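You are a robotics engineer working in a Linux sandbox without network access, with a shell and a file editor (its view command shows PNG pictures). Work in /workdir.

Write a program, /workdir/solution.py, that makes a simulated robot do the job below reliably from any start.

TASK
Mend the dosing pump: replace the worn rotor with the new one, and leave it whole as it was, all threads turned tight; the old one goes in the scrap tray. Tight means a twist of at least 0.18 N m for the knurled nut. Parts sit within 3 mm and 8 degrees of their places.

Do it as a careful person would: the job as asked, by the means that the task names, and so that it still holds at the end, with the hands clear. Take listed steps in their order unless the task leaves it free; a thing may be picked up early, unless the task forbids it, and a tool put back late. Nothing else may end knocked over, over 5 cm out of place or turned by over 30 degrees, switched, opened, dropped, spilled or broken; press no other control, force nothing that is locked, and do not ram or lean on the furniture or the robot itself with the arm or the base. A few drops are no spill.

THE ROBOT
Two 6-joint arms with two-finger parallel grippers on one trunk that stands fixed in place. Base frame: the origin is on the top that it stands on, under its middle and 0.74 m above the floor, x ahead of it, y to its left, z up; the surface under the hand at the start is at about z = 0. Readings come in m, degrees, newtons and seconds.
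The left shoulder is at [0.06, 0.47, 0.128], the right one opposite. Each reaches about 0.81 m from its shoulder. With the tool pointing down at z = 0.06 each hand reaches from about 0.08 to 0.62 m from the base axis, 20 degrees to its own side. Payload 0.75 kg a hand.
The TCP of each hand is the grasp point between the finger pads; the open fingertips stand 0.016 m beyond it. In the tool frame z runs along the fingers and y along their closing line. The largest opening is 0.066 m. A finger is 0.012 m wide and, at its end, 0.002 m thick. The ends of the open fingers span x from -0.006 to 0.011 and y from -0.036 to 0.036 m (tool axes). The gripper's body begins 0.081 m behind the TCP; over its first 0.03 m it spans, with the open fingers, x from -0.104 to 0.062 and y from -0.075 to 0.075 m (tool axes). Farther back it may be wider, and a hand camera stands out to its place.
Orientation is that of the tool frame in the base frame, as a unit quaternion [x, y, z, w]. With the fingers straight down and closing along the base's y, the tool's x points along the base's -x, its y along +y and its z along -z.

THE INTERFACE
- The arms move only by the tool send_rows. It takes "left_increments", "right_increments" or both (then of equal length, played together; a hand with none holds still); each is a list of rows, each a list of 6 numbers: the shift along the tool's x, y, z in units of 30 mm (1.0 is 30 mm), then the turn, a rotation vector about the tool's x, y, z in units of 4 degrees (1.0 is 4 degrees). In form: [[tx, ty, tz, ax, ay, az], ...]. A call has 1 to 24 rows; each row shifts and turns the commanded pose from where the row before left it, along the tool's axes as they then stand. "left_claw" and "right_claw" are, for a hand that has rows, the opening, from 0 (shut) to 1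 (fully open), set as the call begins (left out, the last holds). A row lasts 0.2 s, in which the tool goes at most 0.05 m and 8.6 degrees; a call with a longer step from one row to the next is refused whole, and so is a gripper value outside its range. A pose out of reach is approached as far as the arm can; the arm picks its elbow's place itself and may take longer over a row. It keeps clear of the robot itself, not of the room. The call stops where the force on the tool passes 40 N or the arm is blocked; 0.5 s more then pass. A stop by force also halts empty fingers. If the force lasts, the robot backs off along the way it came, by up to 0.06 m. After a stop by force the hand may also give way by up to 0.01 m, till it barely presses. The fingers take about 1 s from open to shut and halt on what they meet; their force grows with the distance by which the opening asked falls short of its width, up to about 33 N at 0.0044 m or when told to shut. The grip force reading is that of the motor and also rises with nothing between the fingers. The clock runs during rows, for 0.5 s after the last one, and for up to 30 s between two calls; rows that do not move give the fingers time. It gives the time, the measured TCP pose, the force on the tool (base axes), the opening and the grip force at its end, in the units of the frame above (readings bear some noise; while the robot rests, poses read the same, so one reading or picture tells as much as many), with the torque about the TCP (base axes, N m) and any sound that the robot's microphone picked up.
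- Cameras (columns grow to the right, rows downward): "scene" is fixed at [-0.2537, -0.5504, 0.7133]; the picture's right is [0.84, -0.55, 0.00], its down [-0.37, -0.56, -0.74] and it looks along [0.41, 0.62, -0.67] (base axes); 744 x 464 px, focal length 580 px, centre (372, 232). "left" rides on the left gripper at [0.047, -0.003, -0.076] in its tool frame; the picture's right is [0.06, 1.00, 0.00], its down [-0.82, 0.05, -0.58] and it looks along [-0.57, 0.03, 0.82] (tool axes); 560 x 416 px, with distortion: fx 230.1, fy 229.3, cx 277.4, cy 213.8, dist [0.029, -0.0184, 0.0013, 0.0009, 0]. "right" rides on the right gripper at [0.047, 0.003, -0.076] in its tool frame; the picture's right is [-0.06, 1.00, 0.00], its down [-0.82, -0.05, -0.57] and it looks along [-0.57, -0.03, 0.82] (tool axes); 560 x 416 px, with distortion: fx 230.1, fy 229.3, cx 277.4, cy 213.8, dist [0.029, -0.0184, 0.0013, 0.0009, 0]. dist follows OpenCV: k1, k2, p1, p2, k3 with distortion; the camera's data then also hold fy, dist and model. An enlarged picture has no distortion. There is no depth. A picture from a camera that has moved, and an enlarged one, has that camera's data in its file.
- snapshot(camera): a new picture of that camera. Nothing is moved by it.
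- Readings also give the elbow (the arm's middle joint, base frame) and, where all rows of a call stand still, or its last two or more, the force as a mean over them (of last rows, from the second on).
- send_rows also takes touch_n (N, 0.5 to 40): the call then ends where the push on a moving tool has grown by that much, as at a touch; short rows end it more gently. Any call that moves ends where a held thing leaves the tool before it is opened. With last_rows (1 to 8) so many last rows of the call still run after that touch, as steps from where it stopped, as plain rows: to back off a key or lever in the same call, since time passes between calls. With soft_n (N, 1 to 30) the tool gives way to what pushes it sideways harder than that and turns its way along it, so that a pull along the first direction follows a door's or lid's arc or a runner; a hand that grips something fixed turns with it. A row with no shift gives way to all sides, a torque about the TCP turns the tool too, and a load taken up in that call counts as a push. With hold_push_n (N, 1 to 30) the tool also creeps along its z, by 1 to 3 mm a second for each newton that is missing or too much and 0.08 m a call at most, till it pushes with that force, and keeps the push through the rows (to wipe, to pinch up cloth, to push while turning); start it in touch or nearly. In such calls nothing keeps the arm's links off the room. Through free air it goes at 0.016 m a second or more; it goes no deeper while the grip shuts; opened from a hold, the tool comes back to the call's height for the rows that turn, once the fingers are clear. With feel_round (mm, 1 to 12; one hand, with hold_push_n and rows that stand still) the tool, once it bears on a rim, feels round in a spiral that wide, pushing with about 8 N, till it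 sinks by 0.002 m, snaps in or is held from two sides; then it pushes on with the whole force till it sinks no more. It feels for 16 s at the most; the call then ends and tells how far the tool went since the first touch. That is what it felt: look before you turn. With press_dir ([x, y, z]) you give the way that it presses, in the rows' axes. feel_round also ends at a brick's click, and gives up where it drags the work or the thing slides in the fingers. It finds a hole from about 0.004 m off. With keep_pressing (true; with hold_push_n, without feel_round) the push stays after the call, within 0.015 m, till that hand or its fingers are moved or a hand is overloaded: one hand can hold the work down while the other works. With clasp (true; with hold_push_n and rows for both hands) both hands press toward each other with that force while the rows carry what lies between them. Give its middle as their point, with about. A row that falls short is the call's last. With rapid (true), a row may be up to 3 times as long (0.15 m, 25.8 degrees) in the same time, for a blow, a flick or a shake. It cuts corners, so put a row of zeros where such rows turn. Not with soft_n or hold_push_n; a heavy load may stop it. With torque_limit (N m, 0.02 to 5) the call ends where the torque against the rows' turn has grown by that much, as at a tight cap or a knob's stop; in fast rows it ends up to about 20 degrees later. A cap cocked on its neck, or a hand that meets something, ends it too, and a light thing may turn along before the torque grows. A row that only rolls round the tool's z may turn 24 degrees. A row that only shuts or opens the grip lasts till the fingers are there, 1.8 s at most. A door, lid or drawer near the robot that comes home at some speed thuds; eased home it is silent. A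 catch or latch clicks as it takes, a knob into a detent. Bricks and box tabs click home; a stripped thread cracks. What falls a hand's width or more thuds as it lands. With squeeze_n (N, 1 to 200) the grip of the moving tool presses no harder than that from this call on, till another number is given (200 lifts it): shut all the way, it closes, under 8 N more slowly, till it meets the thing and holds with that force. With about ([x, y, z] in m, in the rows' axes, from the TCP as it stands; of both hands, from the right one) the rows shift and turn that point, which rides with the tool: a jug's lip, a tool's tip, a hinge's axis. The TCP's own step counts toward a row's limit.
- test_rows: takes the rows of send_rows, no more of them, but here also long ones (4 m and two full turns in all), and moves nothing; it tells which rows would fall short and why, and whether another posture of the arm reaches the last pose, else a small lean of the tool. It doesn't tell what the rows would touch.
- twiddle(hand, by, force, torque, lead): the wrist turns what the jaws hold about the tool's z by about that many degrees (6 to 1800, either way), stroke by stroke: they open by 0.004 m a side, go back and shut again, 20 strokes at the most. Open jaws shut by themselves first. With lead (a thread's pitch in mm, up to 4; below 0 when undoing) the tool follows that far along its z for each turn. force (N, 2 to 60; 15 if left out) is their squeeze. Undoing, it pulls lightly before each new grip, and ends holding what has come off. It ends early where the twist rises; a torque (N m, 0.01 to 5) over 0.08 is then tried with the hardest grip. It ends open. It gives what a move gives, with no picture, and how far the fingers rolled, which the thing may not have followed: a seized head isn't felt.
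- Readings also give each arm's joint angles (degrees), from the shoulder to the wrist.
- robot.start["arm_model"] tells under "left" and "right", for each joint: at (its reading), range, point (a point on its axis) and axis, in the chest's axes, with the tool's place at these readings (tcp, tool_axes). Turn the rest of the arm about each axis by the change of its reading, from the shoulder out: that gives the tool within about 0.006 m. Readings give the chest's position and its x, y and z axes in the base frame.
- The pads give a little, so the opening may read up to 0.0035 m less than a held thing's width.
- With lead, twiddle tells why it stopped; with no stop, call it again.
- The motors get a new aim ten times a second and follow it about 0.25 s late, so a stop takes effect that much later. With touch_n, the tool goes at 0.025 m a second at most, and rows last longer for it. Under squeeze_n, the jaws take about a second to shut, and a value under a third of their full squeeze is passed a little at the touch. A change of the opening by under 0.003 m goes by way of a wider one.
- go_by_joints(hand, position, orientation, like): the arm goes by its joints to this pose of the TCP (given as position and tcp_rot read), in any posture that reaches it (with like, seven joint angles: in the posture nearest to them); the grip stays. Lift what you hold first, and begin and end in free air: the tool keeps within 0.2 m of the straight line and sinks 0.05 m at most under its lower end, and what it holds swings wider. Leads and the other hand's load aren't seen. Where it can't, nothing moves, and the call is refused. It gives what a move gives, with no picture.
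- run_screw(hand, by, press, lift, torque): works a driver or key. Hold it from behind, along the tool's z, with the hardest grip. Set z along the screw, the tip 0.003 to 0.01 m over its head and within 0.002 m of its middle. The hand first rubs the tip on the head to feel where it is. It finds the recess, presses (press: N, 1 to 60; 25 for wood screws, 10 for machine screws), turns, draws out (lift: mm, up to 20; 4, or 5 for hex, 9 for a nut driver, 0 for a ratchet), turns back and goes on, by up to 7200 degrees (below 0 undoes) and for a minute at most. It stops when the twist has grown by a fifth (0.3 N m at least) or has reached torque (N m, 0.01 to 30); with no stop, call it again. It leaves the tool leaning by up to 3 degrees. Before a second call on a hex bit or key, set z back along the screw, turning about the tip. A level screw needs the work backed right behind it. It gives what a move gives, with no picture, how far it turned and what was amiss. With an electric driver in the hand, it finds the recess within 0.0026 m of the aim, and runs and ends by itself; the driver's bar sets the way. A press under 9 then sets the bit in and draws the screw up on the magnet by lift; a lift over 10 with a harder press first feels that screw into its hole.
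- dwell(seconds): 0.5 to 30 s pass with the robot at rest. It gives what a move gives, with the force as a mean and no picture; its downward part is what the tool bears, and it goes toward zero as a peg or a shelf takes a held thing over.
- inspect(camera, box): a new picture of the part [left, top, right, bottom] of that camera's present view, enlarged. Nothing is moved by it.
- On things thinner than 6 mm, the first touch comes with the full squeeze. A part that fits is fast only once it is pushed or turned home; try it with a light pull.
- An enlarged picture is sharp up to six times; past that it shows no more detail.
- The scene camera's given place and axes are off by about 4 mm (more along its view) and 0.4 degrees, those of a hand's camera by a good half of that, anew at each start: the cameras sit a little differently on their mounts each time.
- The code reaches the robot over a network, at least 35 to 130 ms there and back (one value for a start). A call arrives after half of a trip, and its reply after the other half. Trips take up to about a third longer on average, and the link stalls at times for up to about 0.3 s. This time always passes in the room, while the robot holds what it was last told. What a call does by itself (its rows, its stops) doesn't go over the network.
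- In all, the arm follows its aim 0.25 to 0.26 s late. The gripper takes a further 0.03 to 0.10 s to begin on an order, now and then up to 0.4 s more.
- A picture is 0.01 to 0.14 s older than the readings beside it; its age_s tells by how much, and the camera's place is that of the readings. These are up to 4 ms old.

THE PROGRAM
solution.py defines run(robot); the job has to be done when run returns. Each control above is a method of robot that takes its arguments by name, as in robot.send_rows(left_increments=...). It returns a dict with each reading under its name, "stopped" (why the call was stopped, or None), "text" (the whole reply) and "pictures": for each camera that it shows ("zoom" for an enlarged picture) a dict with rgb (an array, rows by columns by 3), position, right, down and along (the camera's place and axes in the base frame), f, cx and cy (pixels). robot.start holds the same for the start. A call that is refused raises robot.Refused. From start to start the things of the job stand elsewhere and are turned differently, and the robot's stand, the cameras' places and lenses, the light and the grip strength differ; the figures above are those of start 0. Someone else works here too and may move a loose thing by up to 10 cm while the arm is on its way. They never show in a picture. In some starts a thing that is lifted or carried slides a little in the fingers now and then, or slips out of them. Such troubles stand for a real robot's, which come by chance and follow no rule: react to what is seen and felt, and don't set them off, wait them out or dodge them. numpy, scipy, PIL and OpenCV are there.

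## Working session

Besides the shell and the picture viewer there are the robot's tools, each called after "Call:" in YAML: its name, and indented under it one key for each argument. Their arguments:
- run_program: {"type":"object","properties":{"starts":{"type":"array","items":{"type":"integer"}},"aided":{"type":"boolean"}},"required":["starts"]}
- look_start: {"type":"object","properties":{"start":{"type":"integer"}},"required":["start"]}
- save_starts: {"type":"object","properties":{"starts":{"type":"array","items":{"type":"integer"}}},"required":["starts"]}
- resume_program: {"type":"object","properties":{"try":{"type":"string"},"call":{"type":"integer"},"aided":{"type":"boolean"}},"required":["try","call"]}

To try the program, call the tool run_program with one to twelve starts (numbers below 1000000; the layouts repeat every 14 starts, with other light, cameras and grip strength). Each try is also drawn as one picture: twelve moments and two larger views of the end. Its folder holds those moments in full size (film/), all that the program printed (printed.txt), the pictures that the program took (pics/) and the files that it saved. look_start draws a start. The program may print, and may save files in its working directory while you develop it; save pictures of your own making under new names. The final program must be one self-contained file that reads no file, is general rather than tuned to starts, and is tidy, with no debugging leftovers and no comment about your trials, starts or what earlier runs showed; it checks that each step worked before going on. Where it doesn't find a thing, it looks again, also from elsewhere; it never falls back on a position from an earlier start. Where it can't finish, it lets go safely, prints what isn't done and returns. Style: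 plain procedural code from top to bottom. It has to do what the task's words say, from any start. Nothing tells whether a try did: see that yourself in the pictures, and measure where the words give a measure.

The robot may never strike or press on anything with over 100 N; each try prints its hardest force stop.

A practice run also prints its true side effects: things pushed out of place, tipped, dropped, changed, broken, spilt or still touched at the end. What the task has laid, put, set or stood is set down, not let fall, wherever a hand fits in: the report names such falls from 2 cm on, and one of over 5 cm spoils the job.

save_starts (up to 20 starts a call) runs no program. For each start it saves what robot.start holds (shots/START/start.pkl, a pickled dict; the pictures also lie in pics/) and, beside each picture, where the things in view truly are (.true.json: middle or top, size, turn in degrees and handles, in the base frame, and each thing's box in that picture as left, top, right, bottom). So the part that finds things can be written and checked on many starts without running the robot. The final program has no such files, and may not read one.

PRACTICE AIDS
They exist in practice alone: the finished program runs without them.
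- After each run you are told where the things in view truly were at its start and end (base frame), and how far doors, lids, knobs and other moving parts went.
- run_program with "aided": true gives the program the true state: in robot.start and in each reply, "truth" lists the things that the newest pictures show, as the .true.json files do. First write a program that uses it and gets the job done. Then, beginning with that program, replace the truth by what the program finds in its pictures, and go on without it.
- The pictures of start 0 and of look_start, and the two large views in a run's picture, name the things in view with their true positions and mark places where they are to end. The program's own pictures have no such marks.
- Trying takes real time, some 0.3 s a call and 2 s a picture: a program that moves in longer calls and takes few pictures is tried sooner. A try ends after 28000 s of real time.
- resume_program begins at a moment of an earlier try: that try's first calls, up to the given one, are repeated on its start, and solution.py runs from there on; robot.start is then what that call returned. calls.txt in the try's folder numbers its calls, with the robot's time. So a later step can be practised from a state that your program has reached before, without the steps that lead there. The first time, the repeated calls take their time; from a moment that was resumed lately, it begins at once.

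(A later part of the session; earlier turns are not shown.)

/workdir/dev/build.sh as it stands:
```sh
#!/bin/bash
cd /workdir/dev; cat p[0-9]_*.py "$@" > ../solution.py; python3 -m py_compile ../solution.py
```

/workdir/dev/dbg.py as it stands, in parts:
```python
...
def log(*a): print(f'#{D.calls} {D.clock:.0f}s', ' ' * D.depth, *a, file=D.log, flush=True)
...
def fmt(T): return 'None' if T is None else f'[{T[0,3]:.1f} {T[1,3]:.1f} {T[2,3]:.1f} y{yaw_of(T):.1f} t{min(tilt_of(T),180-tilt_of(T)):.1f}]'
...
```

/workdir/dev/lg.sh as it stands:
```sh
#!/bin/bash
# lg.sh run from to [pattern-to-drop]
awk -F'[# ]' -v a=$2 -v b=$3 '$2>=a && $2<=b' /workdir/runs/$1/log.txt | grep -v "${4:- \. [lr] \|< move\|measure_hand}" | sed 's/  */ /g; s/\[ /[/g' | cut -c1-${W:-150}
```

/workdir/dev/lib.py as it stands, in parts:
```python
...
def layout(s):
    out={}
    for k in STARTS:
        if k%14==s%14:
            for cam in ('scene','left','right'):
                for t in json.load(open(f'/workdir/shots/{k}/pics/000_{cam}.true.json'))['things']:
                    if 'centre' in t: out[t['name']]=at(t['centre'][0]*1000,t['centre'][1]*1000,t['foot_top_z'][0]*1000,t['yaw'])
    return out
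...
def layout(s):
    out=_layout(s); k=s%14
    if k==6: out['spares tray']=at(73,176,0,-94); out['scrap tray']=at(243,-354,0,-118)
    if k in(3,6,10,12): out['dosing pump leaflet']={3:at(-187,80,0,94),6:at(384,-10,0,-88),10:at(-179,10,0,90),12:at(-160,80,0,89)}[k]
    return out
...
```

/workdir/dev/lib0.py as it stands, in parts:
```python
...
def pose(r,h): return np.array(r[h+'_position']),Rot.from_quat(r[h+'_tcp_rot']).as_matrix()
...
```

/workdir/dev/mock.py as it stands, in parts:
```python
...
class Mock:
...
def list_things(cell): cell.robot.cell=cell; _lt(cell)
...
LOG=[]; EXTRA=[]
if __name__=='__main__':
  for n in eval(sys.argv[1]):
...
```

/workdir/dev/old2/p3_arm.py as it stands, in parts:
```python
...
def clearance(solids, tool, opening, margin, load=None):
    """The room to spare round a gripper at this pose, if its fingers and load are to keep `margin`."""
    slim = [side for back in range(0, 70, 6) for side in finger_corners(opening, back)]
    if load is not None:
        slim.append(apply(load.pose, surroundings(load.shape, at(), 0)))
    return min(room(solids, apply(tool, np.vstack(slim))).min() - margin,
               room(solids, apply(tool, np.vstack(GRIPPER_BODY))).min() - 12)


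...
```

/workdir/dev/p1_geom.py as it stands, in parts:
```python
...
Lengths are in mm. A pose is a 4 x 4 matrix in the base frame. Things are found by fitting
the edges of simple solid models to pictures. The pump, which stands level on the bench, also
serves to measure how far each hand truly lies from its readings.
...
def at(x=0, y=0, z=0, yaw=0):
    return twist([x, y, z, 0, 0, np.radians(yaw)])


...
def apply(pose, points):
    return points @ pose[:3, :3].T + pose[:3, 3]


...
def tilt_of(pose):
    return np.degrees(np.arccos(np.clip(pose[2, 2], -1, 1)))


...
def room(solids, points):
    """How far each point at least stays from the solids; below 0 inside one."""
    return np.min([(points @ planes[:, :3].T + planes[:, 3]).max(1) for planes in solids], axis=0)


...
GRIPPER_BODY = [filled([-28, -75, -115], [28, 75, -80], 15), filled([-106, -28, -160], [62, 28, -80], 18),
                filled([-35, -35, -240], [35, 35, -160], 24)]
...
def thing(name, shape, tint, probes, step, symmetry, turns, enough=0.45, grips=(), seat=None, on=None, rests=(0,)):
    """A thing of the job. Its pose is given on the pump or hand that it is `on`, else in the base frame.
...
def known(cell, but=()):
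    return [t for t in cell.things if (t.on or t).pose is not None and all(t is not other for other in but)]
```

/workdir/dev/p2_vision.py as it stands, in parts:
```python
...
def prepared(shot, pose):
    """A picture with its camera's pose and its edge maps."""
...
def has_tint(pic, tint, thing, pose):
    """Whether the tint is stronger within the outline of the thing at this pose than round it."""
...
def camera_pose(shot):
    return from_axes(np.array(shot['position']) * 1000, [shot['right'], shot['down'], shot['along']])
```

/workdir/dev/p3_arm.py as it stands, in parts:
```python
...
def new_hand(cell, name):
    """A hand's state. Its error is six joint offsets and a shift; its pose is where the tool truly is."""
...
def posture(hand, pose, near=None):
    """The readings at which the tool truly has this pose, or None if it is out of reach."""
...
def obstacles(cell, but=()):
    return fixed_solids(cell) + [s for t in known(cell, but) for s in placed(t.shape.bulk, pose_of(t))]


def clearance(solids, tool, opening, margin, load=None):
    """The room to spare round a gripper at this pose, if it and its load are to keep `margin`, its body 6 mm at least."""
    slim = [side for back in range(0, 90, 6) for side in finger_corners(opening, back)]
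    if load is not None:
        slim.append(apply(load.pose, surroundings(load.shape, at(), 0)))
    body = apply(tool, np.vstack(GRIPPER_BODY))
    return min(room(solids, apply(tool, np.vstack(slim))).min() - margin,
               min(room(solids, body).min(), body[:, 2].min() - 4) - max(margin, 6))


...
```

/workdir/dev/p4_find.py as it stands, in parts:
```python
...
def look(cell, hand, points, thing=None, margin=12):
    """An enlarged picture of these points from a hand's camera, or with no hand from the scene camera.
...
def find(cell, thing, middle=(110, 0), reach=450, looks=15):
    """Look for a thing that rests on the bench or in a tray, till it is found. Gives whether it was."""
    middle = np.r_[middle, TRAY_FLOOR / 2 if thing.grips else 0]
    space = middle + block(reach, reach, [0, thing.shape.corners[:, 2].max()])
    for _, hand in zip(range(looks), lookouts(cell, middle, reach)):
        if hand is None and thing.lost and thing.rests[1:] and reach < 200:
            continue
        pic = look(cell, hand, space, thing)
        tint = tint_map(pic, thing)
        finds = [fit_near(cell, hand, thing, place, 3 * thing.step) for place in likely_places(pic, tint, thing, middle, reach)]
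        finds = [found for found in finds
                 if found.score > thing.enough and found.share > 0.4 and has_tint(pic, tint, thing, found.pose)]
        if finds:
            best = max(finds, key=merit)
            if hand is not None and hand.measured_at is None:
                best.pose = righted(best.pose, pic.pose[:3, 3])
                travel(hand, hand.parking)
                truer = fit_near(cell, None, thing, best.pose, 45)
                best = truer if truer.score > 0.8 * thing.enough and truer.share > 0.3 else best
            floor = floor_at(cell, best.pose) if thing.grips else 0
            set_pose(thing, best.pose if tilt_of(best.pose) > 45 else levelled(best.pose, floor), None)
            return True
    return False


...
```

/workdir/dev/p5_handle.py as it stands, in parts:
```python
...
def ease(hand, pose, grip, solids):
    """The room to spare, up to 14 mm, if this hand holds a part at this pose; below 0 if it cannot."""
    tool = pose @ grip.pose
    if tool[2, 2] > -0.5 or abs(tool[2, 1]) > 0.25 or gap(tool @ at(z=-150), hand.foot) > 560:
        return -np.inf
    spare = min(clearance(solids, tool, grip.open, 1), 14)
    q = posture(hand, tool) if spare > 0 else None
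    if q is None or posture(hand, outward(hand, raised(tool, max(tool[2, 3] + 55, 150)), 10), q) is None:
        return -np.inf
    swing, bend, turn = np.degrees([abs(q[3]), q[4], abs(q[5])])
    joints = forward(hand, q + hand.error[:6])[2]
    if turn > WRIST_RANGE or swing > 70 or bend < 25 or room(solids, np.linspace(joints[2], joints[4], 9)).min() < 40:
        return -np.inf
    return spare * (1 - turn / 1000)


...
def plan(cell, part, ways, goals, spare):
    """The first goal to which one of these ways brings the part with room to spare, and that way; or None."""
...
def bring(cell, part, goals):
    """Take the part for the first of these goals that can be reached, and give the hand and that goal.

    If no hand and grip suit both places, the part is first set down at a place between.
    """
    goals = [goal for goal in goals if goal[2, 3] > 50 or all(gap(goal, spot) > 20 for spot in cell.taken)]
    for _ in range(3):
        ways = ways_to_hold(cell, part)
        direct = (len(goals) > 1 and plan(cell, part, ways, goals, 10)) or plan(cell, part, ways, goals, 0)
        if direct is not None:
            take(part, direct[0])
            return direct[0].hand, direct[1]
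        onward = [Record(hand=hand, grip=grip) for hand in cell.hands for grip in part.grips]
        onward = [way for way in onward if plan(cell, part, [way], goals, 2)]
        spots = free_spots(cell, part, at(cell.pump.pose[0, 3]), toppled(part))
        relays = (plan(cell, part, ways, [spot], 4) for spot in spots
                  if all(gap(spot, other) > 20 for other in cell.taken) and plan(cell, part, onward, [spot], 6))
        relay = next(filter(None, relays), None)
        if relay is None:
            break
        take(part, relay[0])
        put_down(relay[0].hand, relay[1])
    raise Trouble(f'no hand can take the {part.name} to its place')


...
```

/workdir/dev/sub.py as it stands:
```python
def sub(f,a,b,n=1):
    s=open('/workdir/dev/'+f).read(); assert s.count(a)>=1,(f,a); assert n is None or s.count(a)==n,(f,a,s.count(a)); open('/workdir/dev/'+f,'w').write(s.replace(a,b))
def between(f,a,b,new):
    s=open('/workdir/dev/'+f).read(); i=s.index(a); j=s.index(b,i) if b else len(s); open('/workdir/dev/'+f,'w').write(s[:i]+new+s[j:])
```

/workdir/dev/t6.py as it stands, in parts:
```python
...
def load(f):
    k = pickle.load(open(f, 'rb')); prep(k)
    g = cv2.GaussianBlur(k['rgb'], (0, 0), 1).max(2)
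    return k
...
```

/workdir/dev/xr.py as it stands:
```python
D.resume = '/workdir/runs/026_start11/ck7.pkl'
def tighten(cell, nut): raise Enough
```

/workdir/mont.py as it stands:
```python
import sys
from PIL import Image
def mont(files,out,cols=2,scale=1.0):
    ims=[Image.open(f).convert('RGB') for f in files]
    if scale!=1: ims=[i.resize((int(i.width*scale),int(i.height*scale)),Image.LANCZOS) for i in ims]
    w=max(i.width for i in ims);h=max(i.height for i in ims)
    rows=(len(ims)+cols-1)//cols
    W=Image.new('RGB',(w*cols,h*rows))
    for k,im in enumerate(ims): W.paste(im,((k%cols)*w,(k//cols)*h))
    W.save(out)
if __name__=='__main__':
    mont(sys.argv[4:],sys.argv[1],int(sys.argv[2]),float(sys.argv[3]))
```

```bash
cd /workdir/dev; grep "< find " ../runs/029_start11/log.txt; cat > x20.py <<'E'
import sys
src=open('mock.py').read().replace("if __name__=='__main__':","if 0:"); exec(src)
def state(path,n):
    R=Mock(n); R.L=layout(n); cell=Record(robot=R,taken=[]); cell.scene=prepared(R.start['pictures']['scene'],camera_pose(R.start['pictures']['scene']))
    cell.hands=[new_hand(cell,h) for h in('left','right')]; list_things(cell)
    things,hands,*_=pickle.load(open(path,'rb')); every=cell.things+cell.hands
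    for t,(v,on) in zip(cell.things,things): t.pose=v['pose']; t.on=None if on is None else every[on]
    for h,(v,part,grip) in zip(cell.hands,hands): vars(h).update(v)
    return cell
if __name__=='__main__':
  cell=state('/workdir/runs/029_start11/ck7.pkl',11); nut=cell.nuts[0]
  d=[pickle.load(open(f,'rb')) for f in sorted(glob.glob('/workdir/runs/029_start11/o/*.pkl'))]; nut.pose=[x['found']['pose'] for x in d if x['name']=='nut' and 60<tilt_of(x['found']['pose'])<90][-1]
  print(fmt(nut.pose),fmt(cell.leaflet.pose))
  names=['trunk','mast','f1','f2']+[t.name for t in known(cell,[nut]) for s in t.shape.bulk]; solids=obstacles(cell,[nut]); h=cell.hands[1]
  for g in nut.grips:
    for yaw in range(0,360,30):
        tool=nut.pose@at(yaw=yaw)@g.pose
        if tool[2,2]>-.5 or abs(tool[2,1])>.25: continue
        body=apply(tool,np.vstack(GRIPPER_BODY)); r=[room([s],body).min() for s in solids]; q=posture(h,tool)
        print(g.rank,g.lean,yaw,fmt(tool),f'clear {clearance(solids,tool,g.open,1):.0f}',names[np.argmin(r)],None if q is None else np.degrees(q).round(),[round(ease(k,nut.pose@at(yaw=yaw),g,solids),1) for k in cell.hands])
E
OMP_NUM_THREADS=1 python3 x20.py
```

```text
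#339 757s   < find True [197.5 -13.3 8.6 y-178.9 t78.3]
[132.8 -206.7 8.3 yaw 101.6 tilt 73.7] [398.2 -59.8 0.0 yaw -92.2 tilt 0.0]
3 35 150 [159.5 -229.6 22.7 yaw -44.3 tilt 39.4] clear -0 scrap tray [ 40.   6. 138.  44.  58.  51.] [-inf, -inf]
3 35 330 [156.1 -225.3 27.0 yaw 135.7 tilt 39.4] clear -1 scrap tray [  41.    5.  138.   44.   58. -127.] [-inf, -inf]
3 55 150 [157.7 -227.1 25.7 yaw -44.3 tilt 20.5] clear -2 scrap tray [ 54.   1. 135.  24.  53.  79.] [-inf, -inf]
3 55 330 [153.1 -222.2 27.9 yaw 135.7 tilt 20.5] clear -1 scrap tray [  55.    0.  134.   24.   53. -100.] [-inf, -inf]
3 75 150 [155.0 -224.1 27.5 yaw -44.3 tilt 9.2] clear -2 scrap tray [ 68.   2. 130.   2.  56. 106.] [-inf, -inf]
3 75 330 [150.0 -219.3 27.3 yaw 135.7 tilt 9.2] clear -2 cover [ 69.   2. 129.   2.  56. -73.] [-inf, -inf]
3 125 150 [134.5 -205.6 20.6 yaw -44.3 tilt 52.1] clear -3 scrap tray [ 94.  27. 112. -28.  87. 142.] [-inf, -inf]
3 125 330 [130.7 -203.2 15.2 yaw 135.7 tilt 52.1] clear -32 trunk [ 95.  28. 111. -27.  87. -37.] [-inf, -inf]
4 73 0 [143.6 -217.3 25.2 yaw 54.3 tilt 19.7] clear 14 scrap tray [ 78. -12. 149. -19.  25.  35.] [-inf, np.float64(13.1)]
4 73 30 [140.1 -222.1 23.3 yaw 61.5 tilt 48.3] clear 8 scrap tray None [-inf, -inf]
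4 73 300 [151.8 -210.3 20.0 yaw 37.7 tilt 37.7] clear 5 scrap tray [ 62.  22. 111.  12.  82.  16.] [-inf, np.float64(5.2)]
4 73 330 [147.9 -213.0 24.0 yaw 45.7 tilt 9.1] clear 11 scrap tray [ 69.   3. 129.   4.  55.  16.] [-inf, np.float64(11.2)]
4 73 0 [139.7 -222.7 22.8 yaw -125.7 tilt 19.7] clear 13 scrap tray [  79.  -12.  150.  -20.   25. -143.] [-inf, -inf]
4 73 30 [138.3 -226.4 18.1 yaw -118.5 tilt 48.3] clear -28 f2 None [-inf, -inf]
4 73 300 [147.3 -213.5 24.3 yaw -142.3 tilt 37.7] clear 9 scrap tray [  63.   21.  112.   12.   82. -164.] [-inf, -inf]
4 73 330 [143.0 -217.9 25.1 yaw -134.3 tilt 9.1] clear 12 cover [  69.    2.  130.    4.   55. -164.] [-inf, -inf]
```

```bash
cd /workdir; W=150 dev/lg.sh 029_start11 330 339 " \. [lr] \|< move\|measure_hand\|settle\|> bring\|> take\|> mount\|TRUTH" | sed 's/moved \[[^]]*\] \[[^]]*\]//'; ls runs/029_start11/o runs/029_start11/pics | tr '\n' ' '; python3 mont.py m.png 3 0.7 $(ls runs/029_start11/pics/*zoom.png | sed -n '3p') $(ls runs/029_start11/o/*.jpg | sed -n '4p;7p')
```

```text
#330 747s see nut 0.07/1.00 [237.6 -98.9 0.7 y77.4 t0.0]  off[-30.4 -78.9 5.5] 13 TRUE TILT 73
#330 747s TROUBLE the nut is not where it was @ fasten mount bring take see_resting
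#331 747s > get_clear
#333 753s > find_again nut
#333 753s > find nut [244.5 -92.6] 140
#333 753s > calibrate right
#333 753s > travel right [244.5 -64.6 200.0 y-0.0 t0.0]
#336 757s see nut 0.24/1.00 [256.6 -33.3 1.9 y-23.2 t0.0]  off[-11.4 -13.2 6.7] 3 TRUE TILT 73
#336 757s see nut 0.51/1.00 [266.7 -8.0 8.4 y17.1 t73.1]  off[-5.1 -2.5 1.9] 13 TRUE TILT 73
#336 757s see nut 0.22/1.00 [261.5 -31.1 33.5 y27.6 t0.1]  off[-6.5 -11.1 6.8] -6 TRUE TILT 73
#337 757s see nut 0.23/1.00 [256.3 -34.5 2.1 y31.0 t0.0]  off[-11.7 -14.5 6.9] -3 TRUE TILT 73
#337 757s see nut 0.52/1.00 [266.6 -9.0 8.2 y16.1 t73.0]  off[-5.3 -3.6 1.7] 12 TRUE TILT 73
#337 757s see nut 0.26/1.00 [261.8 -32.3 33.6 y31.6 t0.1]  off[-6.2 -12.3 6.8] -2 TRUE TILT 73
#338 757s see nut 0.26/0.54 [208.2 -12.8 2.1 y51.7 t0.0]  off[-59.8 7.2 6.9] -12 TRUE TILT 73
#338 757s see nut 0.62/0.44 [197.5 -13.3 8.6 y-179.4 t78.3]  off[-57.2 14.5 0.8] -3 TRUE TILT 73
#338 757s see nut 0.27/0.48 [208.7 -10.5 33.5 y-79.1 t0.0]  off[-59.3 9.5 6.7] 7 TRUE TILT 73
#339 757s see nut 0.24/0.40 [147.8 -204.7 2.0 y16.7 t0.0]  off[-120.2 -184.7 6.7] 13 TRUE TILT 73
#339 757s see nut 0.26/0.52 [132.8 -206.7 8.3 y101.6 t73.7]  off[-123.9 -196.7 1.7] 8 TRUE TILT 73
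#339 757s see nut 0.26/0.39 [147.4 -210.1 33.5 y83.1 t0.0]  off[-120.6 -190.1 6.8] -11 TRUE TILT 73
#339 757s < has_tint True
#339 757s < has_tint True
#339 757s < has_tint True
#339 757s < find True [197.5 -13.3 8.6 y-178.9 t78.3]
#339 757s TROUBLE no hand can take the nut to its place @ fasten mount bring
runs/029_start11/o: 0330_001.jpg 0330_001.pkl 0336_002.jpg 0336_002.pkl 0336_003.jpg 0336_003.pkl 0336_004.jpg 0336_004.pkl 0337_005.jpg 0337_005.pkl 0337_006.jpg 0337_006.pkl 0337_007.jpg 0337_007.pkl 0338_008.jpg 0338_008.pkl 0338_009.jpg 0338_009.pkl 0338_010.jpg 0338_010.pkl 0339_011.jpg 0339_011.pkl 0339_012.jpg 0339_012.pkl 0339_013.jpg 0339_013.pkl  runs/029_start11/pics: 378_zoom.json 378_zoom.png 382_zoom.json 382_zoom.png 383_zoom.json 383_zoom.png 384_scene.json 384_scene.png 388_zoom.json 388_zoom.png 389_zoom.json 389_zoom.png 390_zoom.json 390_zoom.png 391_zoom.json 391_zoom.png 392_zoom.json 392_zoom.png 394_scene.json 394_scene.png 395_scene.json 395_scene.png 396_scene.json 396_scene.png 397_scene.json 397_scene.png 
```

View /workdir/m.png

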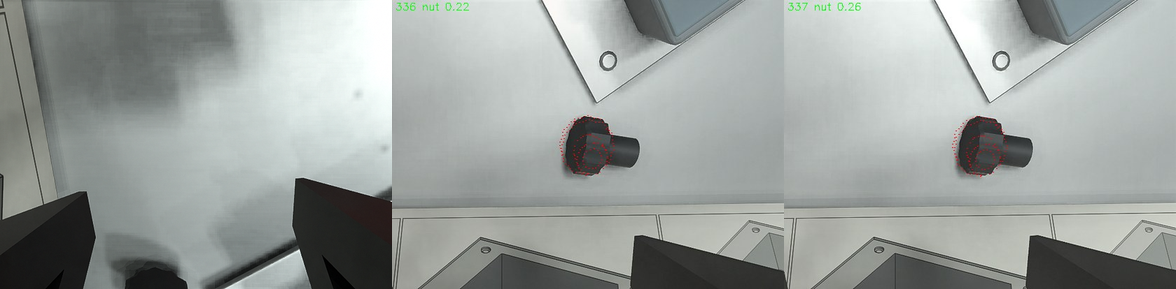

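```bash
cd /workdir/dev; python3 - <<'E'
exec(open('sub.py').read())
between('p4_find.py',"        finds = [found for found in finds\n","            if hand is not None and hand.measured_at is None:\n                best.pose",'''        finds = [found for found in finds
                 if found.score > thing.enough and found.share > 0.4 and has_tint(pic, tint, thing, found.pose)
                 and room(obstacles(cell, [thing]), apply(found.pose, thing.shape.corners)).min() > -8 - 20 * (hand is not None and hand.measured_at is None)]
        if finds:
            best = max(finds, key=lambda found: found.score * found.share ** 0.5)
''')
sub('p4_find.py',"        pic = look(cell, hand, space, thing)\n        tint","        pic, rough = look(cell, hand, space, thing), hand is not None and hand.measured_at is None\n        tint")
sub('p4_find.py',"-8 - 20 * (hand is not None and hand.measured_at is None)]","(-30 if rough else -7)]")
sub('p4_find.py',"            if hand is not None and hand.measured_at is None:\n                best.pose","            if rough:\n                best.pose")
E
./build.sh dbg.py xr.py
```

```text
(no output)
```

Call:
resume_program:
  try: "026_start11"
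  call: 332
  aided: true

```text
start 11: the program ran to its end; ended at 918 s after 22 calls; force stops 0; side effects: none; picture: runs/030_start11/film.png
truly, at the start (base frame, m): dosing pump middle [0.153, 0.019, 0.05], turned -60.0 degrees; new rotor middle [0.191, 0.245, 0.02], turned -132.0 degrees; pump cover middle [0.153, 0.019, 0.094], turned -60.0 degrees; knurled nut middle [0.13, 0.059, 0.104], turned -60.0 degrees; knurled nut middle [0.176, -0.021, 0.104], turned -60.0 degrees; worn rotor middle [0.153, 0.019, 0.082], turned -60.0 degrees; scrap tray top [0.142, -0.216, 0.004], turned -115.0 degrees; dosing pump leaflet middle [0.392, -0.063, 0.133], turned -93.0 degrees; scrap tray middle [0.142, -0.216, 0.015], turned -115.0 degrees; spares tray middle [0.119, 0.278, 0.007], turned -91.0 degrees
truly, at the end (base frame, m): dosing pump middle [0.153, 0.019, 0.05], turned -60.0 degrees; new rotor middle [0.153, 0.019, 0.082], turned -60.0 degrees; pump cover middle [0.154, 0.019, 0.094], turned -59.0 degrees; knurled nut middle [0.252, 0.117, 0.016], turned -72.0 degrees; knurled nut middle [0.268, -0.02, 0.011], turned 154.0 degrees; worn rotor middle [0.145, -0.217, 0.02], turned -115.0 degrees; scrap tray top [0.142, -0.216, 0.004], turned -115.0 degrees; spares tray middle [0.119, 0.278, 0.007], turned -91.0 degrees; scrap tray middle [0.142, -0.216, 0.015], turned -115.0 degrees
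#325 0s STEP 7 fasten nut real 0
#330 747s TROUBLE the nut is not where it was @ fasten mount bring take see_resting
#339 758s TROUBLE no hand can take the nut to its place @ fasten mount bring
#340 758s TROUBLE no hand can take the nut to its place @ fasten mount bring
#341 758s TROUBLE no hand can take the nut to its place @ fasten mount bring
#342 758s TROUBLE no hand can take the nut to its place @ fasten mount bring
#343 758s STEP 8 get_clear  real 304
#343 758s STEP 9 park  real 304
Stopped because no hand can take the nut to its place. Not done: fit and tighten the first nut; fit and tighten the second nut; get clear and check the scrap tray
#347 918s END pics 12 real 309
```

```bash
cd /workdir/dev; grep "< find " ../runs/030_start11/log.txt; sed -i "s/029_start11/030_start11/g; s/if x\['name'\]=='nut' and 60<tilt_of(x\['found'\]\['pose'\])<90\]\[-1\]/if x['name']=='nut' and 60<tilt_of(x['found']['pose'])<90][0]/" x20.py; OMP_NUM_THREADS=1 python3 x20.py
```

```text
#339 758s   < find True [266.5 -8.6 8.2 y18.2 t73.2]
[266.9 -7.9 8.1 yaw 17.1 tilt 73.1] [398.2 -59.8 0.0 yaw -92.2 tilt 0.0]
3 35 180 [257.1 -41.6 22.9 yaw -102.0 tilt 39.0] clear -8 scrap tray [ 66.  16. 121.   2.   3. 158.] [-inf, -inf]
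3 35 0 [257.5 -36.0 27.1 yaw 78.0 tilt 39.0] clear -1 cover [ 66.  16. 120.  -1.   4. -19.] [-inf, -inf]
3 55 180 [257.2 -38.4 25.9 yaw -102.0 tilt 20.3] clear -3 pump None [-inf, -inf]
3 55 0 [258.3 -31.8 28.0 yaw 78.0 tilt 20.3] clear -4 cover [ 69.  22. 103. -11.  36.  -8.] [-inf, -inf]
3 75 180 [257.8 -34.5 27.6 yaw -102.0 tilt 10.1] clear -5 cover None [-inf, -inf]
3 75 0 [259.3 -27.7 27.4 yaw 78.0 tilt 10.1] clear -4 pump [ 70.  33.  82. -12.  66.  -7.] [-inf, -inf]
3 125 180 [264.7 -7.8 20.4 yaw -102.0 tilt 52.8] clear -14 leaflet None [-inf, -inf]
3 125 0 [266.5 -3.8 15.0 yaw 78.0 tilt 52.8] clear -34 leaflet None [-inf, -inf]
4 73 0 [264.3 -22.7 25.1 yaw -12.0 tilt 9.9] clear -1 cover [ 70.  33.  82. -12.  63.  82.] [-inf, -inf]
4 73 30 [258.3 -21.4 24.3 yaw -4.1 tilt 38.5] clear -25 pump [ 81.  34.  88. -44.  64. 101.] [-inf, -inf]
4 73 300 [273.1 -27.2 18.3 yaw -28.0 tilt 47.4] clear -69 leaflet [48. 45. 73. 44. 83. 60.] [-inf, -inf]
4 73 330 [269.7 -24.9 22.9 yaw -20.7 tilt 18.8] clear -58 leaflet [58. 37. 77. 18. 71. 68.] [-inf, -inf]
4 73 0 [257.6 -21.3 23.9 yaw 168.0 tilt 9.9] clear -7 cover [ 71.  33.  82. -12.  63. -97.] [-inf, -inf]
4 73 30 [252.8 -21.3 19.9 yaw 175.9 tilt 38.5] clear -34 pump [ 82.  35.  88. -44.  64. -78.] [-inf, -inf]
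4 73 300 [269.1 -24.6 23.4 yaw 152.0 tilt 47.4] clear -68 leaflet [  49.   45.   73.   44.   83. -119.] [-inf, -inf]
4 73 330 [263.6 -22.5 25.2 yaw 159.3 tilt 18.8] clear -10 leaflet [  59.   36.   77.   18.   71. -112.] [-inf, -inf]
```

```bash
cd /workdir/dev; python3 - <<'E'
exec(open('sub.py').read())
sub('p3_arm.py','are to keep `margin`, its body 6 mm at least."""','are to keep `margin`."""')
sub('p3_arm.py','''    return min(room(solids, apply(tool, np.vstack(slim))).min() - margin,
               min(room(solids, body).min(), body[:, 2].min() - 4) - max(margin, 6))''','''    return min(room(solids, np.vstack([apply(tool, np.vstack(slim)), body])).min(), body[:, 2].min() - 8) - margin''')
sub('p5_handle.py','up to 14 mm','up to 16 mm'); sub('p5_handle.py','grip.open, 1), 14)','grip.open, 1), 16)')
sub('p5_handle.py','plan(cell, part, ways, goals, 10))','plan(cell, part, ways, goals, 13))')
sub('p5_handle.py','[spot], 4) for','[spot], 7) for'); sub('p5_handle.py','[spot], 6))','[spot], 9))')
E
./build.sh dbg.py xr.py
```

```text
(no output)
```

Call:
resume_program:
  try: "026_start11"
  call: 332
  aided: true

```text
start 11: the program ran to its end; ended at 995 s after 103 calls; force stops 0; side effects: none; picture: runs/031_start11/film.png
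truly, at the start (base frame, m): dosing pump middle [0.153, 0.019, 0.05], turned -60.0 degrees; new rotor middle [0.191, 0.245, 0.02], turned -132.0 degrees; pump cover middle [0.153, 0.019, 0.094], turned -60.0 degrees; knurled nut middle [0.13, 0.059, 0.104], turned -60.0 degrees; knurled nut middle [0.176, -0.021, 0.104], turned -60.0 degrees; worn rotor middle [0.153, 0.019, 0.082], turned -60.0 degrees; scrap tray top [0.142, -0.216, 0.004], turned -115.0 degrees; dosing pump leaflet middle [0.392, -0.063, 0.133], turned -93.0 degrees; scrap tray middle [0.142, -0.216, 0.015], turned -115.0 degrees; spares tray middle [0.119, 0.278, 0.007], turned -91.0 degrees
truly, at the end (base frame, m): dosing pump middle [0.153, 0.019, 0.05], turned -60.0 degrees; new rotor middle [0.153, 0.018, 0.082], turned -60.0 degrees; pump cover middle [0.154, 0.019, 0.094], turned -59.0 degrees; knurled nut middle [0.252, 0.117, 0.016], turned -72.0 degrees; knurled nut middle [0.176, -0.021, 0.11], turned 58.0 degrees; worn rotor middle [0.145, -0.217, 0.02], turned -115.0 degrees; scrap tray top [0.142, -0.216, 0.004], turned -115.0 degrees; dosing pump leaflet middle [0.392, -0.063, 0.133], turned -93.0 degrees; scrap tray middle [0.142, -0.216, 0.015], turned -115.0 degrees; spares tray middle [0.119, 0.278, 0.007], turned -91.0 degrees
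#325 0s STEP 7 fasten nut real 0
#330 748s TROUBLE the nut is not where it was @ fasten mount bring take see_resting
#428 992s END pics 36 real 405
```

```bash
cd /workdir; W=150 dev/lg.sh 031_start11 339 430 " \. [lr] \|< move\|measure_hand\|> bring\|> mount\|TRUTH\|see pump\|calibrate\|> travel" | sed 's/moved \[[^]]*\] \[[^]]*\]//'; ls runs/031_start11/film | tr '\n' ' '
```

```text
#339 757s see nut 0.25/0.46 [209.1 -8.2 2.0 y-21.1 t0.0]  off[-58.9 11.8 6.7] 5 TRUE TILT 73
#339 757s see nut 0.37/0.27 [193.0 0.9 8.7 y167.1 t73.1]  off[-61.4 27.5 2.3] 13 TRUE TILT 73
#339 757s see nut 0.29/0.44 [209.0 -9.1 33.5 y-56.1 t0.1]  off[-59. 10.9 6.7] -0 TRUE TILT 73
#339 757s < has_tint True
#339 757s < has_tint True
#339 757s < find True [266.9 -8.2 8.1 y14.5 t73.1]
#339 757s > take nut None
#343 831s see nut 0.70/1.00 [269.5 -7.1 5.7 y19.0 t72.3]  off[-2.5 -1.6 -0.5] 15 TRUE TILT 73
#348 840s < settle miss [0. -0.6 1.1 -0.2 0.1 -0.1]
#349 840s see nut 0.72/1.00 [269.8 -6.8 5.1 y16.9 t72.3]  off[-2.1 -1.3 -1.1] 13 TRUE TILT 73
#352 845s < settle miss [0.1 -0.8 1.5 0.2 -0.2 0.3]
#353 845s see nut 0.67/1.00 [270.2 -6.8 5.4 y14.4 t72.4]  off[-1.7 -1.2 -0.8] 10 TRUE TILT 73
#353 845s < settle miss [0.5 -0.9 1.7 0.2 -0.2 0.3]
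#357 853s see nut 0.63/0.85 [270.9 -7.0 33.2 y35.7 t74.7]  off[-1.2 -0.6 -1.7] 1 TRUE TILT 76
#357 853s < check_grasp grasp [-0.8 -0.5 -1.3 -2.5 0.2 -0.2]
#357 853s > put_down right [232.4 -94.3 6.6 y0.3 t73.0]
#362 859s see nut 0.74/0.85 [232.2 -92.6 36.7 y7.4 t73.8]  off[-1.7 0.2 0.1] -9 TRUE TILT 74
#362 859s < check_grasp grasp [-0.5 -0.4 -1.8 -2.8 0.2 -0.2]
#363 865s < settle miss [-1.2 0.4 -0.5 -0.4 0. -0. ]
#368 875s see nut 0.75/1.00 [232.6 -95.8 5.6 y25.0 t72.6]  off[-2.1 -0.8 -0.7] 9 TRUE TILT 73
#368 875s > take nut None
#372 892s see nut 0.69/1.00 [232.5 -95.1 5.3 y-150.3 t73.1]  off[-2.1 -0.1 -1.2] 14 TRUE TILT 73
#373 897s < settle miss [0.6 0.4 0.6 0.1 0.3 0.5]
#374 897s see nut 0.75/1.00 [233.2 -95.2 5.3 y-148.9 t73.1]  off[-1.4 -0.3 -1.1] -15 TRUE TILT 73
#377 902s < settle miss [-0.7 -0.1 1.1 -0.1 0. -0.1]
#378 902s see nut 0.76/1.00 [233.4 -95.3 5.7 y-150.4 t73.0]  off[-1.2 -0.4 -0.7] 14 TRUE TILT 73
#378 902s < settle miss [-0.7 -0.3 1.5 -0.1 0.1 -0.1]
#382 909s see nut 0.77/0.95 [232.8 -95.6 35.0 y-143.4 t73.1]  off[-1.9 -0.6 -1.5] -10 TRUE TILT 73
#382 909s < check_grasp grasp [1.2 -0.1 -1.9 -0.1 -0. 0.2]
#382 909s < bring (right [56.9 -118.2 0.0 y-59.7 t0.0])
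#382 909s > put_down right [56.9 -118.2 0.0 y-59.7 t0.0]
#388 920s see nut 0.42/0.95 [55.7 -118.4 26.5 y-59.2 t4.9]  off[-2.2 0.3 0.2] 5
#389 920s see nut 0.83/0.96 [56.7 -117.9 25.4 y-50.4 t1.6]  off[-2.7 0.1 -0.8] 14
#389 920s < check_grasp grasp [1.8 -0.1 -0.5 0. -1.1 0.1]
#391 927s < settle miss [-0.6 -0.2 0.1 -0.4 -0. 0.3]
#396 936s see nut 0.76/0.96 [56.3 -118.3 -1.7 y-78.0 t0.4]  off[-2.7 -1.2 -2. ] 14
#396 936s > take nut None
#400 944s see nut 0.83/1.00 [55.6 -116.4 0.0 y-47.4 t0.2]  off[-3.4 0.6 -0.2] 15
#401 947s < settle miss [-0. -0.1 1.9 0.3 0. 0.1]
#402 947s see nut 0.73/1.00 [55.3 -116.0 -0.2 y-17.5 t0.3]  off[-3.6 1.1 -0.4] 14
#404 951s < settle miss [0.2 0.1 -0. -0. -0. 0.1]
#405 951s see nut 0.76/1.00 [55.7 -115.8 -0.2 y-17.6 t0.5]  off[-3.2 1.3 -0.5] 14
#405 951s < settle miss [0.5 -0.2 -0.1 -0. -0. 0.1]
#409 958s see nut 0.76/0.98 [55.3 -118.2 27.8 y-17.4 t0.6]  off[-3.6 1.9 -0.5] 15
#409 958s < check_grasp grasp [-0.4 0.1 0.2 0.5 0.2 -0.1]
#409 958s < bring (right [175.8 -21.4 94.0 y120.3 t0.0])
#409 958s > insert right [46.0 0.0 94.0 y180.0 t0.0] 100
#416 976s see nut 0.80/0.98 [175.7 -19.1 110.4 y102.9 t0.1]  off[-0.4 -0.1 1.2] 15
#416 976s < check_grasp grasp [-0.4 0.1 0.2 0.5 0.2 -0.1]
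#420 985s < settle miss [-0.1 0.1 -0.3 -0. -0.1 -0.1]
#424 988s see nut 0.79/0.97 [175.6 -21.3 94.3 y132.6 t0.3]  off[-0.4 -0.4 0. ] 15
#424 988s < check_grasp grasp [-0.4 0.1 0.2 0.6 0.1 -0.1]
#426 992s > check_seated right nut
#428 992s see nut 0.88/1.00 [175.6 -22.0 93.5 y102.9 t0.1]  off[-0.4 -1. -0.7] 15
#428 992s END pics 36 real 405
00_742s.png 01_749s.png 02_749s.png 03_797s.png 04_840s.png 05_840s.png 06_888s.png 07_888s.png 08_936s.png 09_987s.png 10_987s.png 11_995s.png 
```

```bash
cd /workdir/dev; sed -i 's#026_start11/ck7#025_start8/ck7#' xr.py; ./build.sh dbg.py xr.py
```

```text
(no output)
```

Call:
resume_program:
  try: "025_start8"
  call: 343
  aided: true

```text
start 8: the program ran to its end; ended at 976 s after 134 calls; force stops 0; side effects: none; picture: runs/032_start8/film.png
truly, at the start (base frame, m): dosing pump middle [0.163, -0.018, 0.05], turned -114.0 degrees; new rotor middle [0.174, 0.333, 0.02], turned 113.0 degrees; pump cover middle [0.163, -0.018, 0.094], turned -114.0 degrees; knurled nut middle [0.182, 0.024, 0.104], turned -114.0 degrees; knurled nut middle [0.144, -0.06, 0.104], turned -114.0 degrees; worn rotor middle [0.163, -0.018, 0.082], turned -114.0 degrees; scrap tray top [0.076, -0.226, 0.004], turned -82.0 degrees; dosing pump leaflet middle [0.411, 0.052, 0.133], turned -94.0 degrees; spares tray middle [0.144, 0.253, 0.007], turned -69.0 degrees; scrap tray middle [0.076, -0.226, 0.015], turned -82.0 degrees
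truly, at the end (base frame, m): dosing pump middle [0.163, -0.017, 0.05], turned -114.0 degrees; new rotor middle [0.163, -0.016, 0.082], turned -114.0 degrees; pump cover middle [0.163, -0.015, 0.094], turned -114.0 degrees; knurled nut middle [0.221, 0.129, 0.016], turned 7.0 degrees; knurled nut middle [0.144, -0.059, 0.11], turned 137.0 degrees; worn rotor middle [0.078, -0.217, 0.02], turned 8.0 degrees; scrap tray top [0.076, -0.226, 0.004], turned -82.0 degrees; scrap tray middle [0.076, -0.226, 0.015], turned -82.0 degrees; dosing pump leaflet middle [0.411, 0.052, 0.133], turned -94.0 degrees; spares tray middle [0.144, 0.253, 0.007], turned -69.0 degrees
#336 0s STEP 7 fasten nut real 569
#340 667s TROUBLE the nut is not where it was @ fasten mount bring take see_resting
#470 972s END pics 43 real 1001
```

```bash
cd /workdir; W=130 dev/lg.sh 032_start8 340 470 " \. [lr] \|< move\|measure_hand\|> bring\|> mount\|TRUTH \[\|see pump\|calibrate\|> travel\|settle\|has_tint\|see nut 0.[0-3]" | sed 's/moved \[[^]]*\] \[[^]]*\]//' | grep -v "check_grasp" | awk '!/see nut/ || NR%3==0'; cd runs/032_start8; python3 ../../mont.py ../../m.png 3 0.55 film/0[3-8]*
```

```text
#340 667s TROUBLE the nut is not where it was @ fasten mount bring take see_resting
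#341 667s > get_clear
#343 674s > find_again nut
#343 674s > find nut [261.1 -72.9] 140
#346 677s see nut 0.71/1.00 [262.0 -163.4 32.9 y20.6 t0.2]  off[-4. -0.5 1.2] -14 TRUE TILT
#349 677s see nut 0.55/0.36 [302.4 -138.9 8.7 y126.2 t71.8]  off[51. 20.7 -2.4] 1 TRUE TILT
#349 677s < find True [262.0 -163.4 32.9 y20.9 t0.2]
#349 677s > take nut None
#354 731s see nut 0.69/1.00 [261.4 -164.7 29.9 y20.4 t0.2]  off[-4.5 -1.7 -1.9] -15 TRUE TILT 180
#368 753s see nut 0.66/0.57 [265.2 -164.3 61.3 y20.3 t0.3]  off[-3.9 -1.3 -0.4] 14 TRUE TILT
#368 753s < bring (right [251.2 -186.2 13.0 y-27.8 t90.0])
#368 753s > put_down right [251.2 -186.2 13.0 y-27.8 t90.0]
#374 772s see nut 0.61/0.58 [254.7 -187.6 41.4 y95.1 t89.7]  off[-2.5 -3.8 0.5] 1 TRUE TILT 89
#383 789s > take nut None
#390 827s see nut 0.68/1.00 [251.2 -183.1 12.0 y131.8 t89.6]  off[-3. -2.2 -0.9] 7 TRUE TILT 90
#401 844s see nut 0.74/0.92 [249.9 -186.4 38.8 y132.6 t89.5]  off[-3.2 -2.5 -0.1] 8 TRUE TILT 9
#401 844s > put_down right [264.1 -140.8 6.6 y-54.4 t73.0]
#412 864s see nut 0.74/1.00 [261.9 -143.7 5.8 y-66.8 t72.6]  off[-2.3 -2.5 -0.5] 12 TRUE TILT 
#412 864s > take nut None
#419 881s see nut 0.70/1.00 [262.2 -143.4 6.3 y117.0 t73.2]  off[-2.1 -2.2 -0.2] -14 TRUE TILT 
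#425 891s < bring (right [241.0 -174.6 0.0 y35.6 t0.0])
#425 891s > put_down right [241.0 -174.6 0.0 y35.6 t0.0]
#435 915s see nut 0.80/1.00 [240.5 -173.6 -0.6 y31.0 t0.4]  off[-2.4 -3.6 -0.9] 14
#435 915s > take nut None
#443 929s see nut 0.70/1.00 [240.0 -173.0 0.5 y61.5 t0.1]  off[-3. -3. 0.2] 14
#454 945s < bring (right [142.3 -60.4 94.0 y65.6 t0.0])
#454 945s > insert right [46.0 0.0 94.0 y180.0 t0.0] 100
#466 967s see nut 0.71/0.95 [142.1 -60.5 94.6 y62.4 t0.2]  off[-1.9 -1.4 0.4] -15
#468 972s > check_seated right nut
#470 972s END pics 43 real 1001
```

View /workdir/m.png

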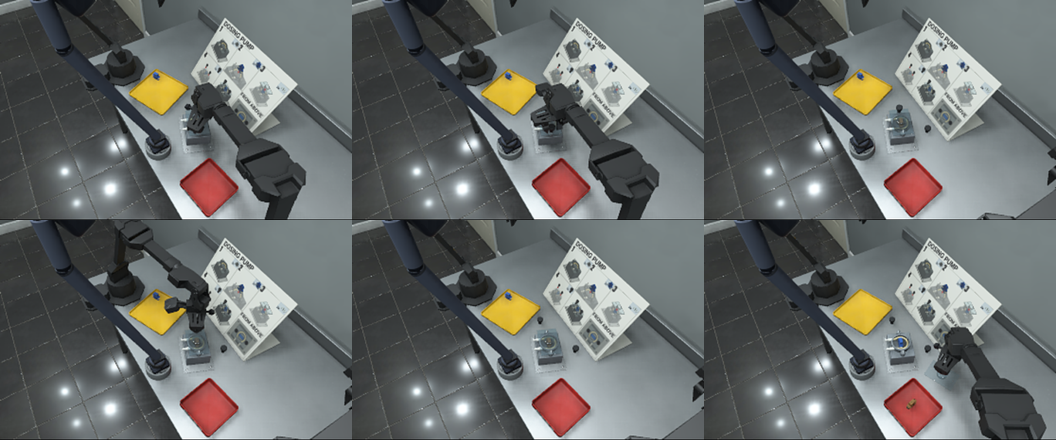

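```bash
cd /workdir; for s in 2 5 8 4 14 15 20 17 23; do python3 - $s <<'E'
import sys,re
L=open(f'/workdir/runs/026_start{sys.argv[1]}/log.txt').read().split('> tighten')[1:]
for seg in L:
    seg=seg.split('check_seated')[0]; st=[(int(a),float(t)) for a,t in re.findall(r'< stroke (\d+) deg z \S+ twist (\S+)',seg)]
    long=[t for a,t in st if a>100]
    print(sys.argv[1],'total',round(sum(a for a,t in st)/360,2),'idle',sorted(long)[len(long)//2],' '.join(f'{a}:{t:.2f}' for a,t in st[-8:]))
E
done
```

```text
2 total 6.08 idle 0.0 8:0.08 8:0.09 8:0.09 8:0.11 8:0.10 8:0.16 8:0.18 8:0.32
2 total 6.1 idle 0.01 26:0.01 26:0.06 26:0.04 26:0.05 25:0.09 8:0.19 7:0.30 7:0.41
5 total 6.09 idle 0.05 26:0.07 26:0.08 26:0.09 26:0.07 26:0.09 25:0.20 7:0.32 8:0.39
5 total 6.11 idle 0.0 27:0.03 26:0.00 26:0.01 26:-0.01 25:0.11 8:0.21 7:0.28 8:0.40
8 total 6.15 idle 0.02 25:0.07 26:0.03 26:0.05 9:0.11 7:0.15 8:0.26 8:0.31 7:0.45
8 total 6.09 idle 0.01 26:0.03 26:0.05 26:0.05 26:0.08 26:0.07 26:0.16 8:0.23 7:0.40
4 total 6.08 idle 0.0 26:0.09 8:0.11 8:0.07 26:0.00 26:0.05 26:0.13 8:0.24 7:0.35
4 total 6.11 idle 0.04 26:0.06 26:0.00 26:0.04 26:0.08 26:0.16 9:0.13 7:0.28 7:0.37
14 total 6.11 idle 0.04 26:0.05 26:0.07 26:-0.01 26:0.04 25:0.18 8:0.21 8:0.32 7:0.39
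14 total 6.09 idle 0.04 26:0.04 26:0.02 26:0.05 26:-0.05 26:0.01 25:0.19 8:0.25 7:0.36
15 total 6.09 idle 0.03 26:0.09 26:0.08 26:0.00 26:-0.02 26:-0.01 25:0.07 8:0.20 7:0.35
15 total 6.1 idle -0.01 26:0.06 26:0.02 26:-0.01 25:0.12 8:0.01 25:0.20 7:0.24 7:0.39
20 total 6.09 idle 0.05 26:-0.02 26:0.03 26:0.01 26:0.00 26:0.05 25:0.07 8:0.25 7:0.38
20 total 6.14 idle 0.02 26:0.05 26:0.02 26:0.03 26:0.06 9:0.13 8:0.21 7:0.28 7:0.34
17 total 6.08 idle 0.03 26:0.08 26:0.05 26:0.03 26:-0.03 26:0.05 25:0.15 8:0.21 7:0.36
17 total 6.09 idle 0.01 27:0.01 26:0.07 26:0.05 26:0.05 26:0.06 26:0.03 25:0.27 8:0.34
23 total 6.18 idle 0.01 26:-0.01 26:0.07 26:0.02 26:0.02 10:0.04 25:0.18 7:0.26 7:0.41
23 total 6.09 idle 0.05 26:0.01 26:0.01 26:0.01 26:-0.01 26:0.09 26:0.14 8:0.32 8:0.44
```

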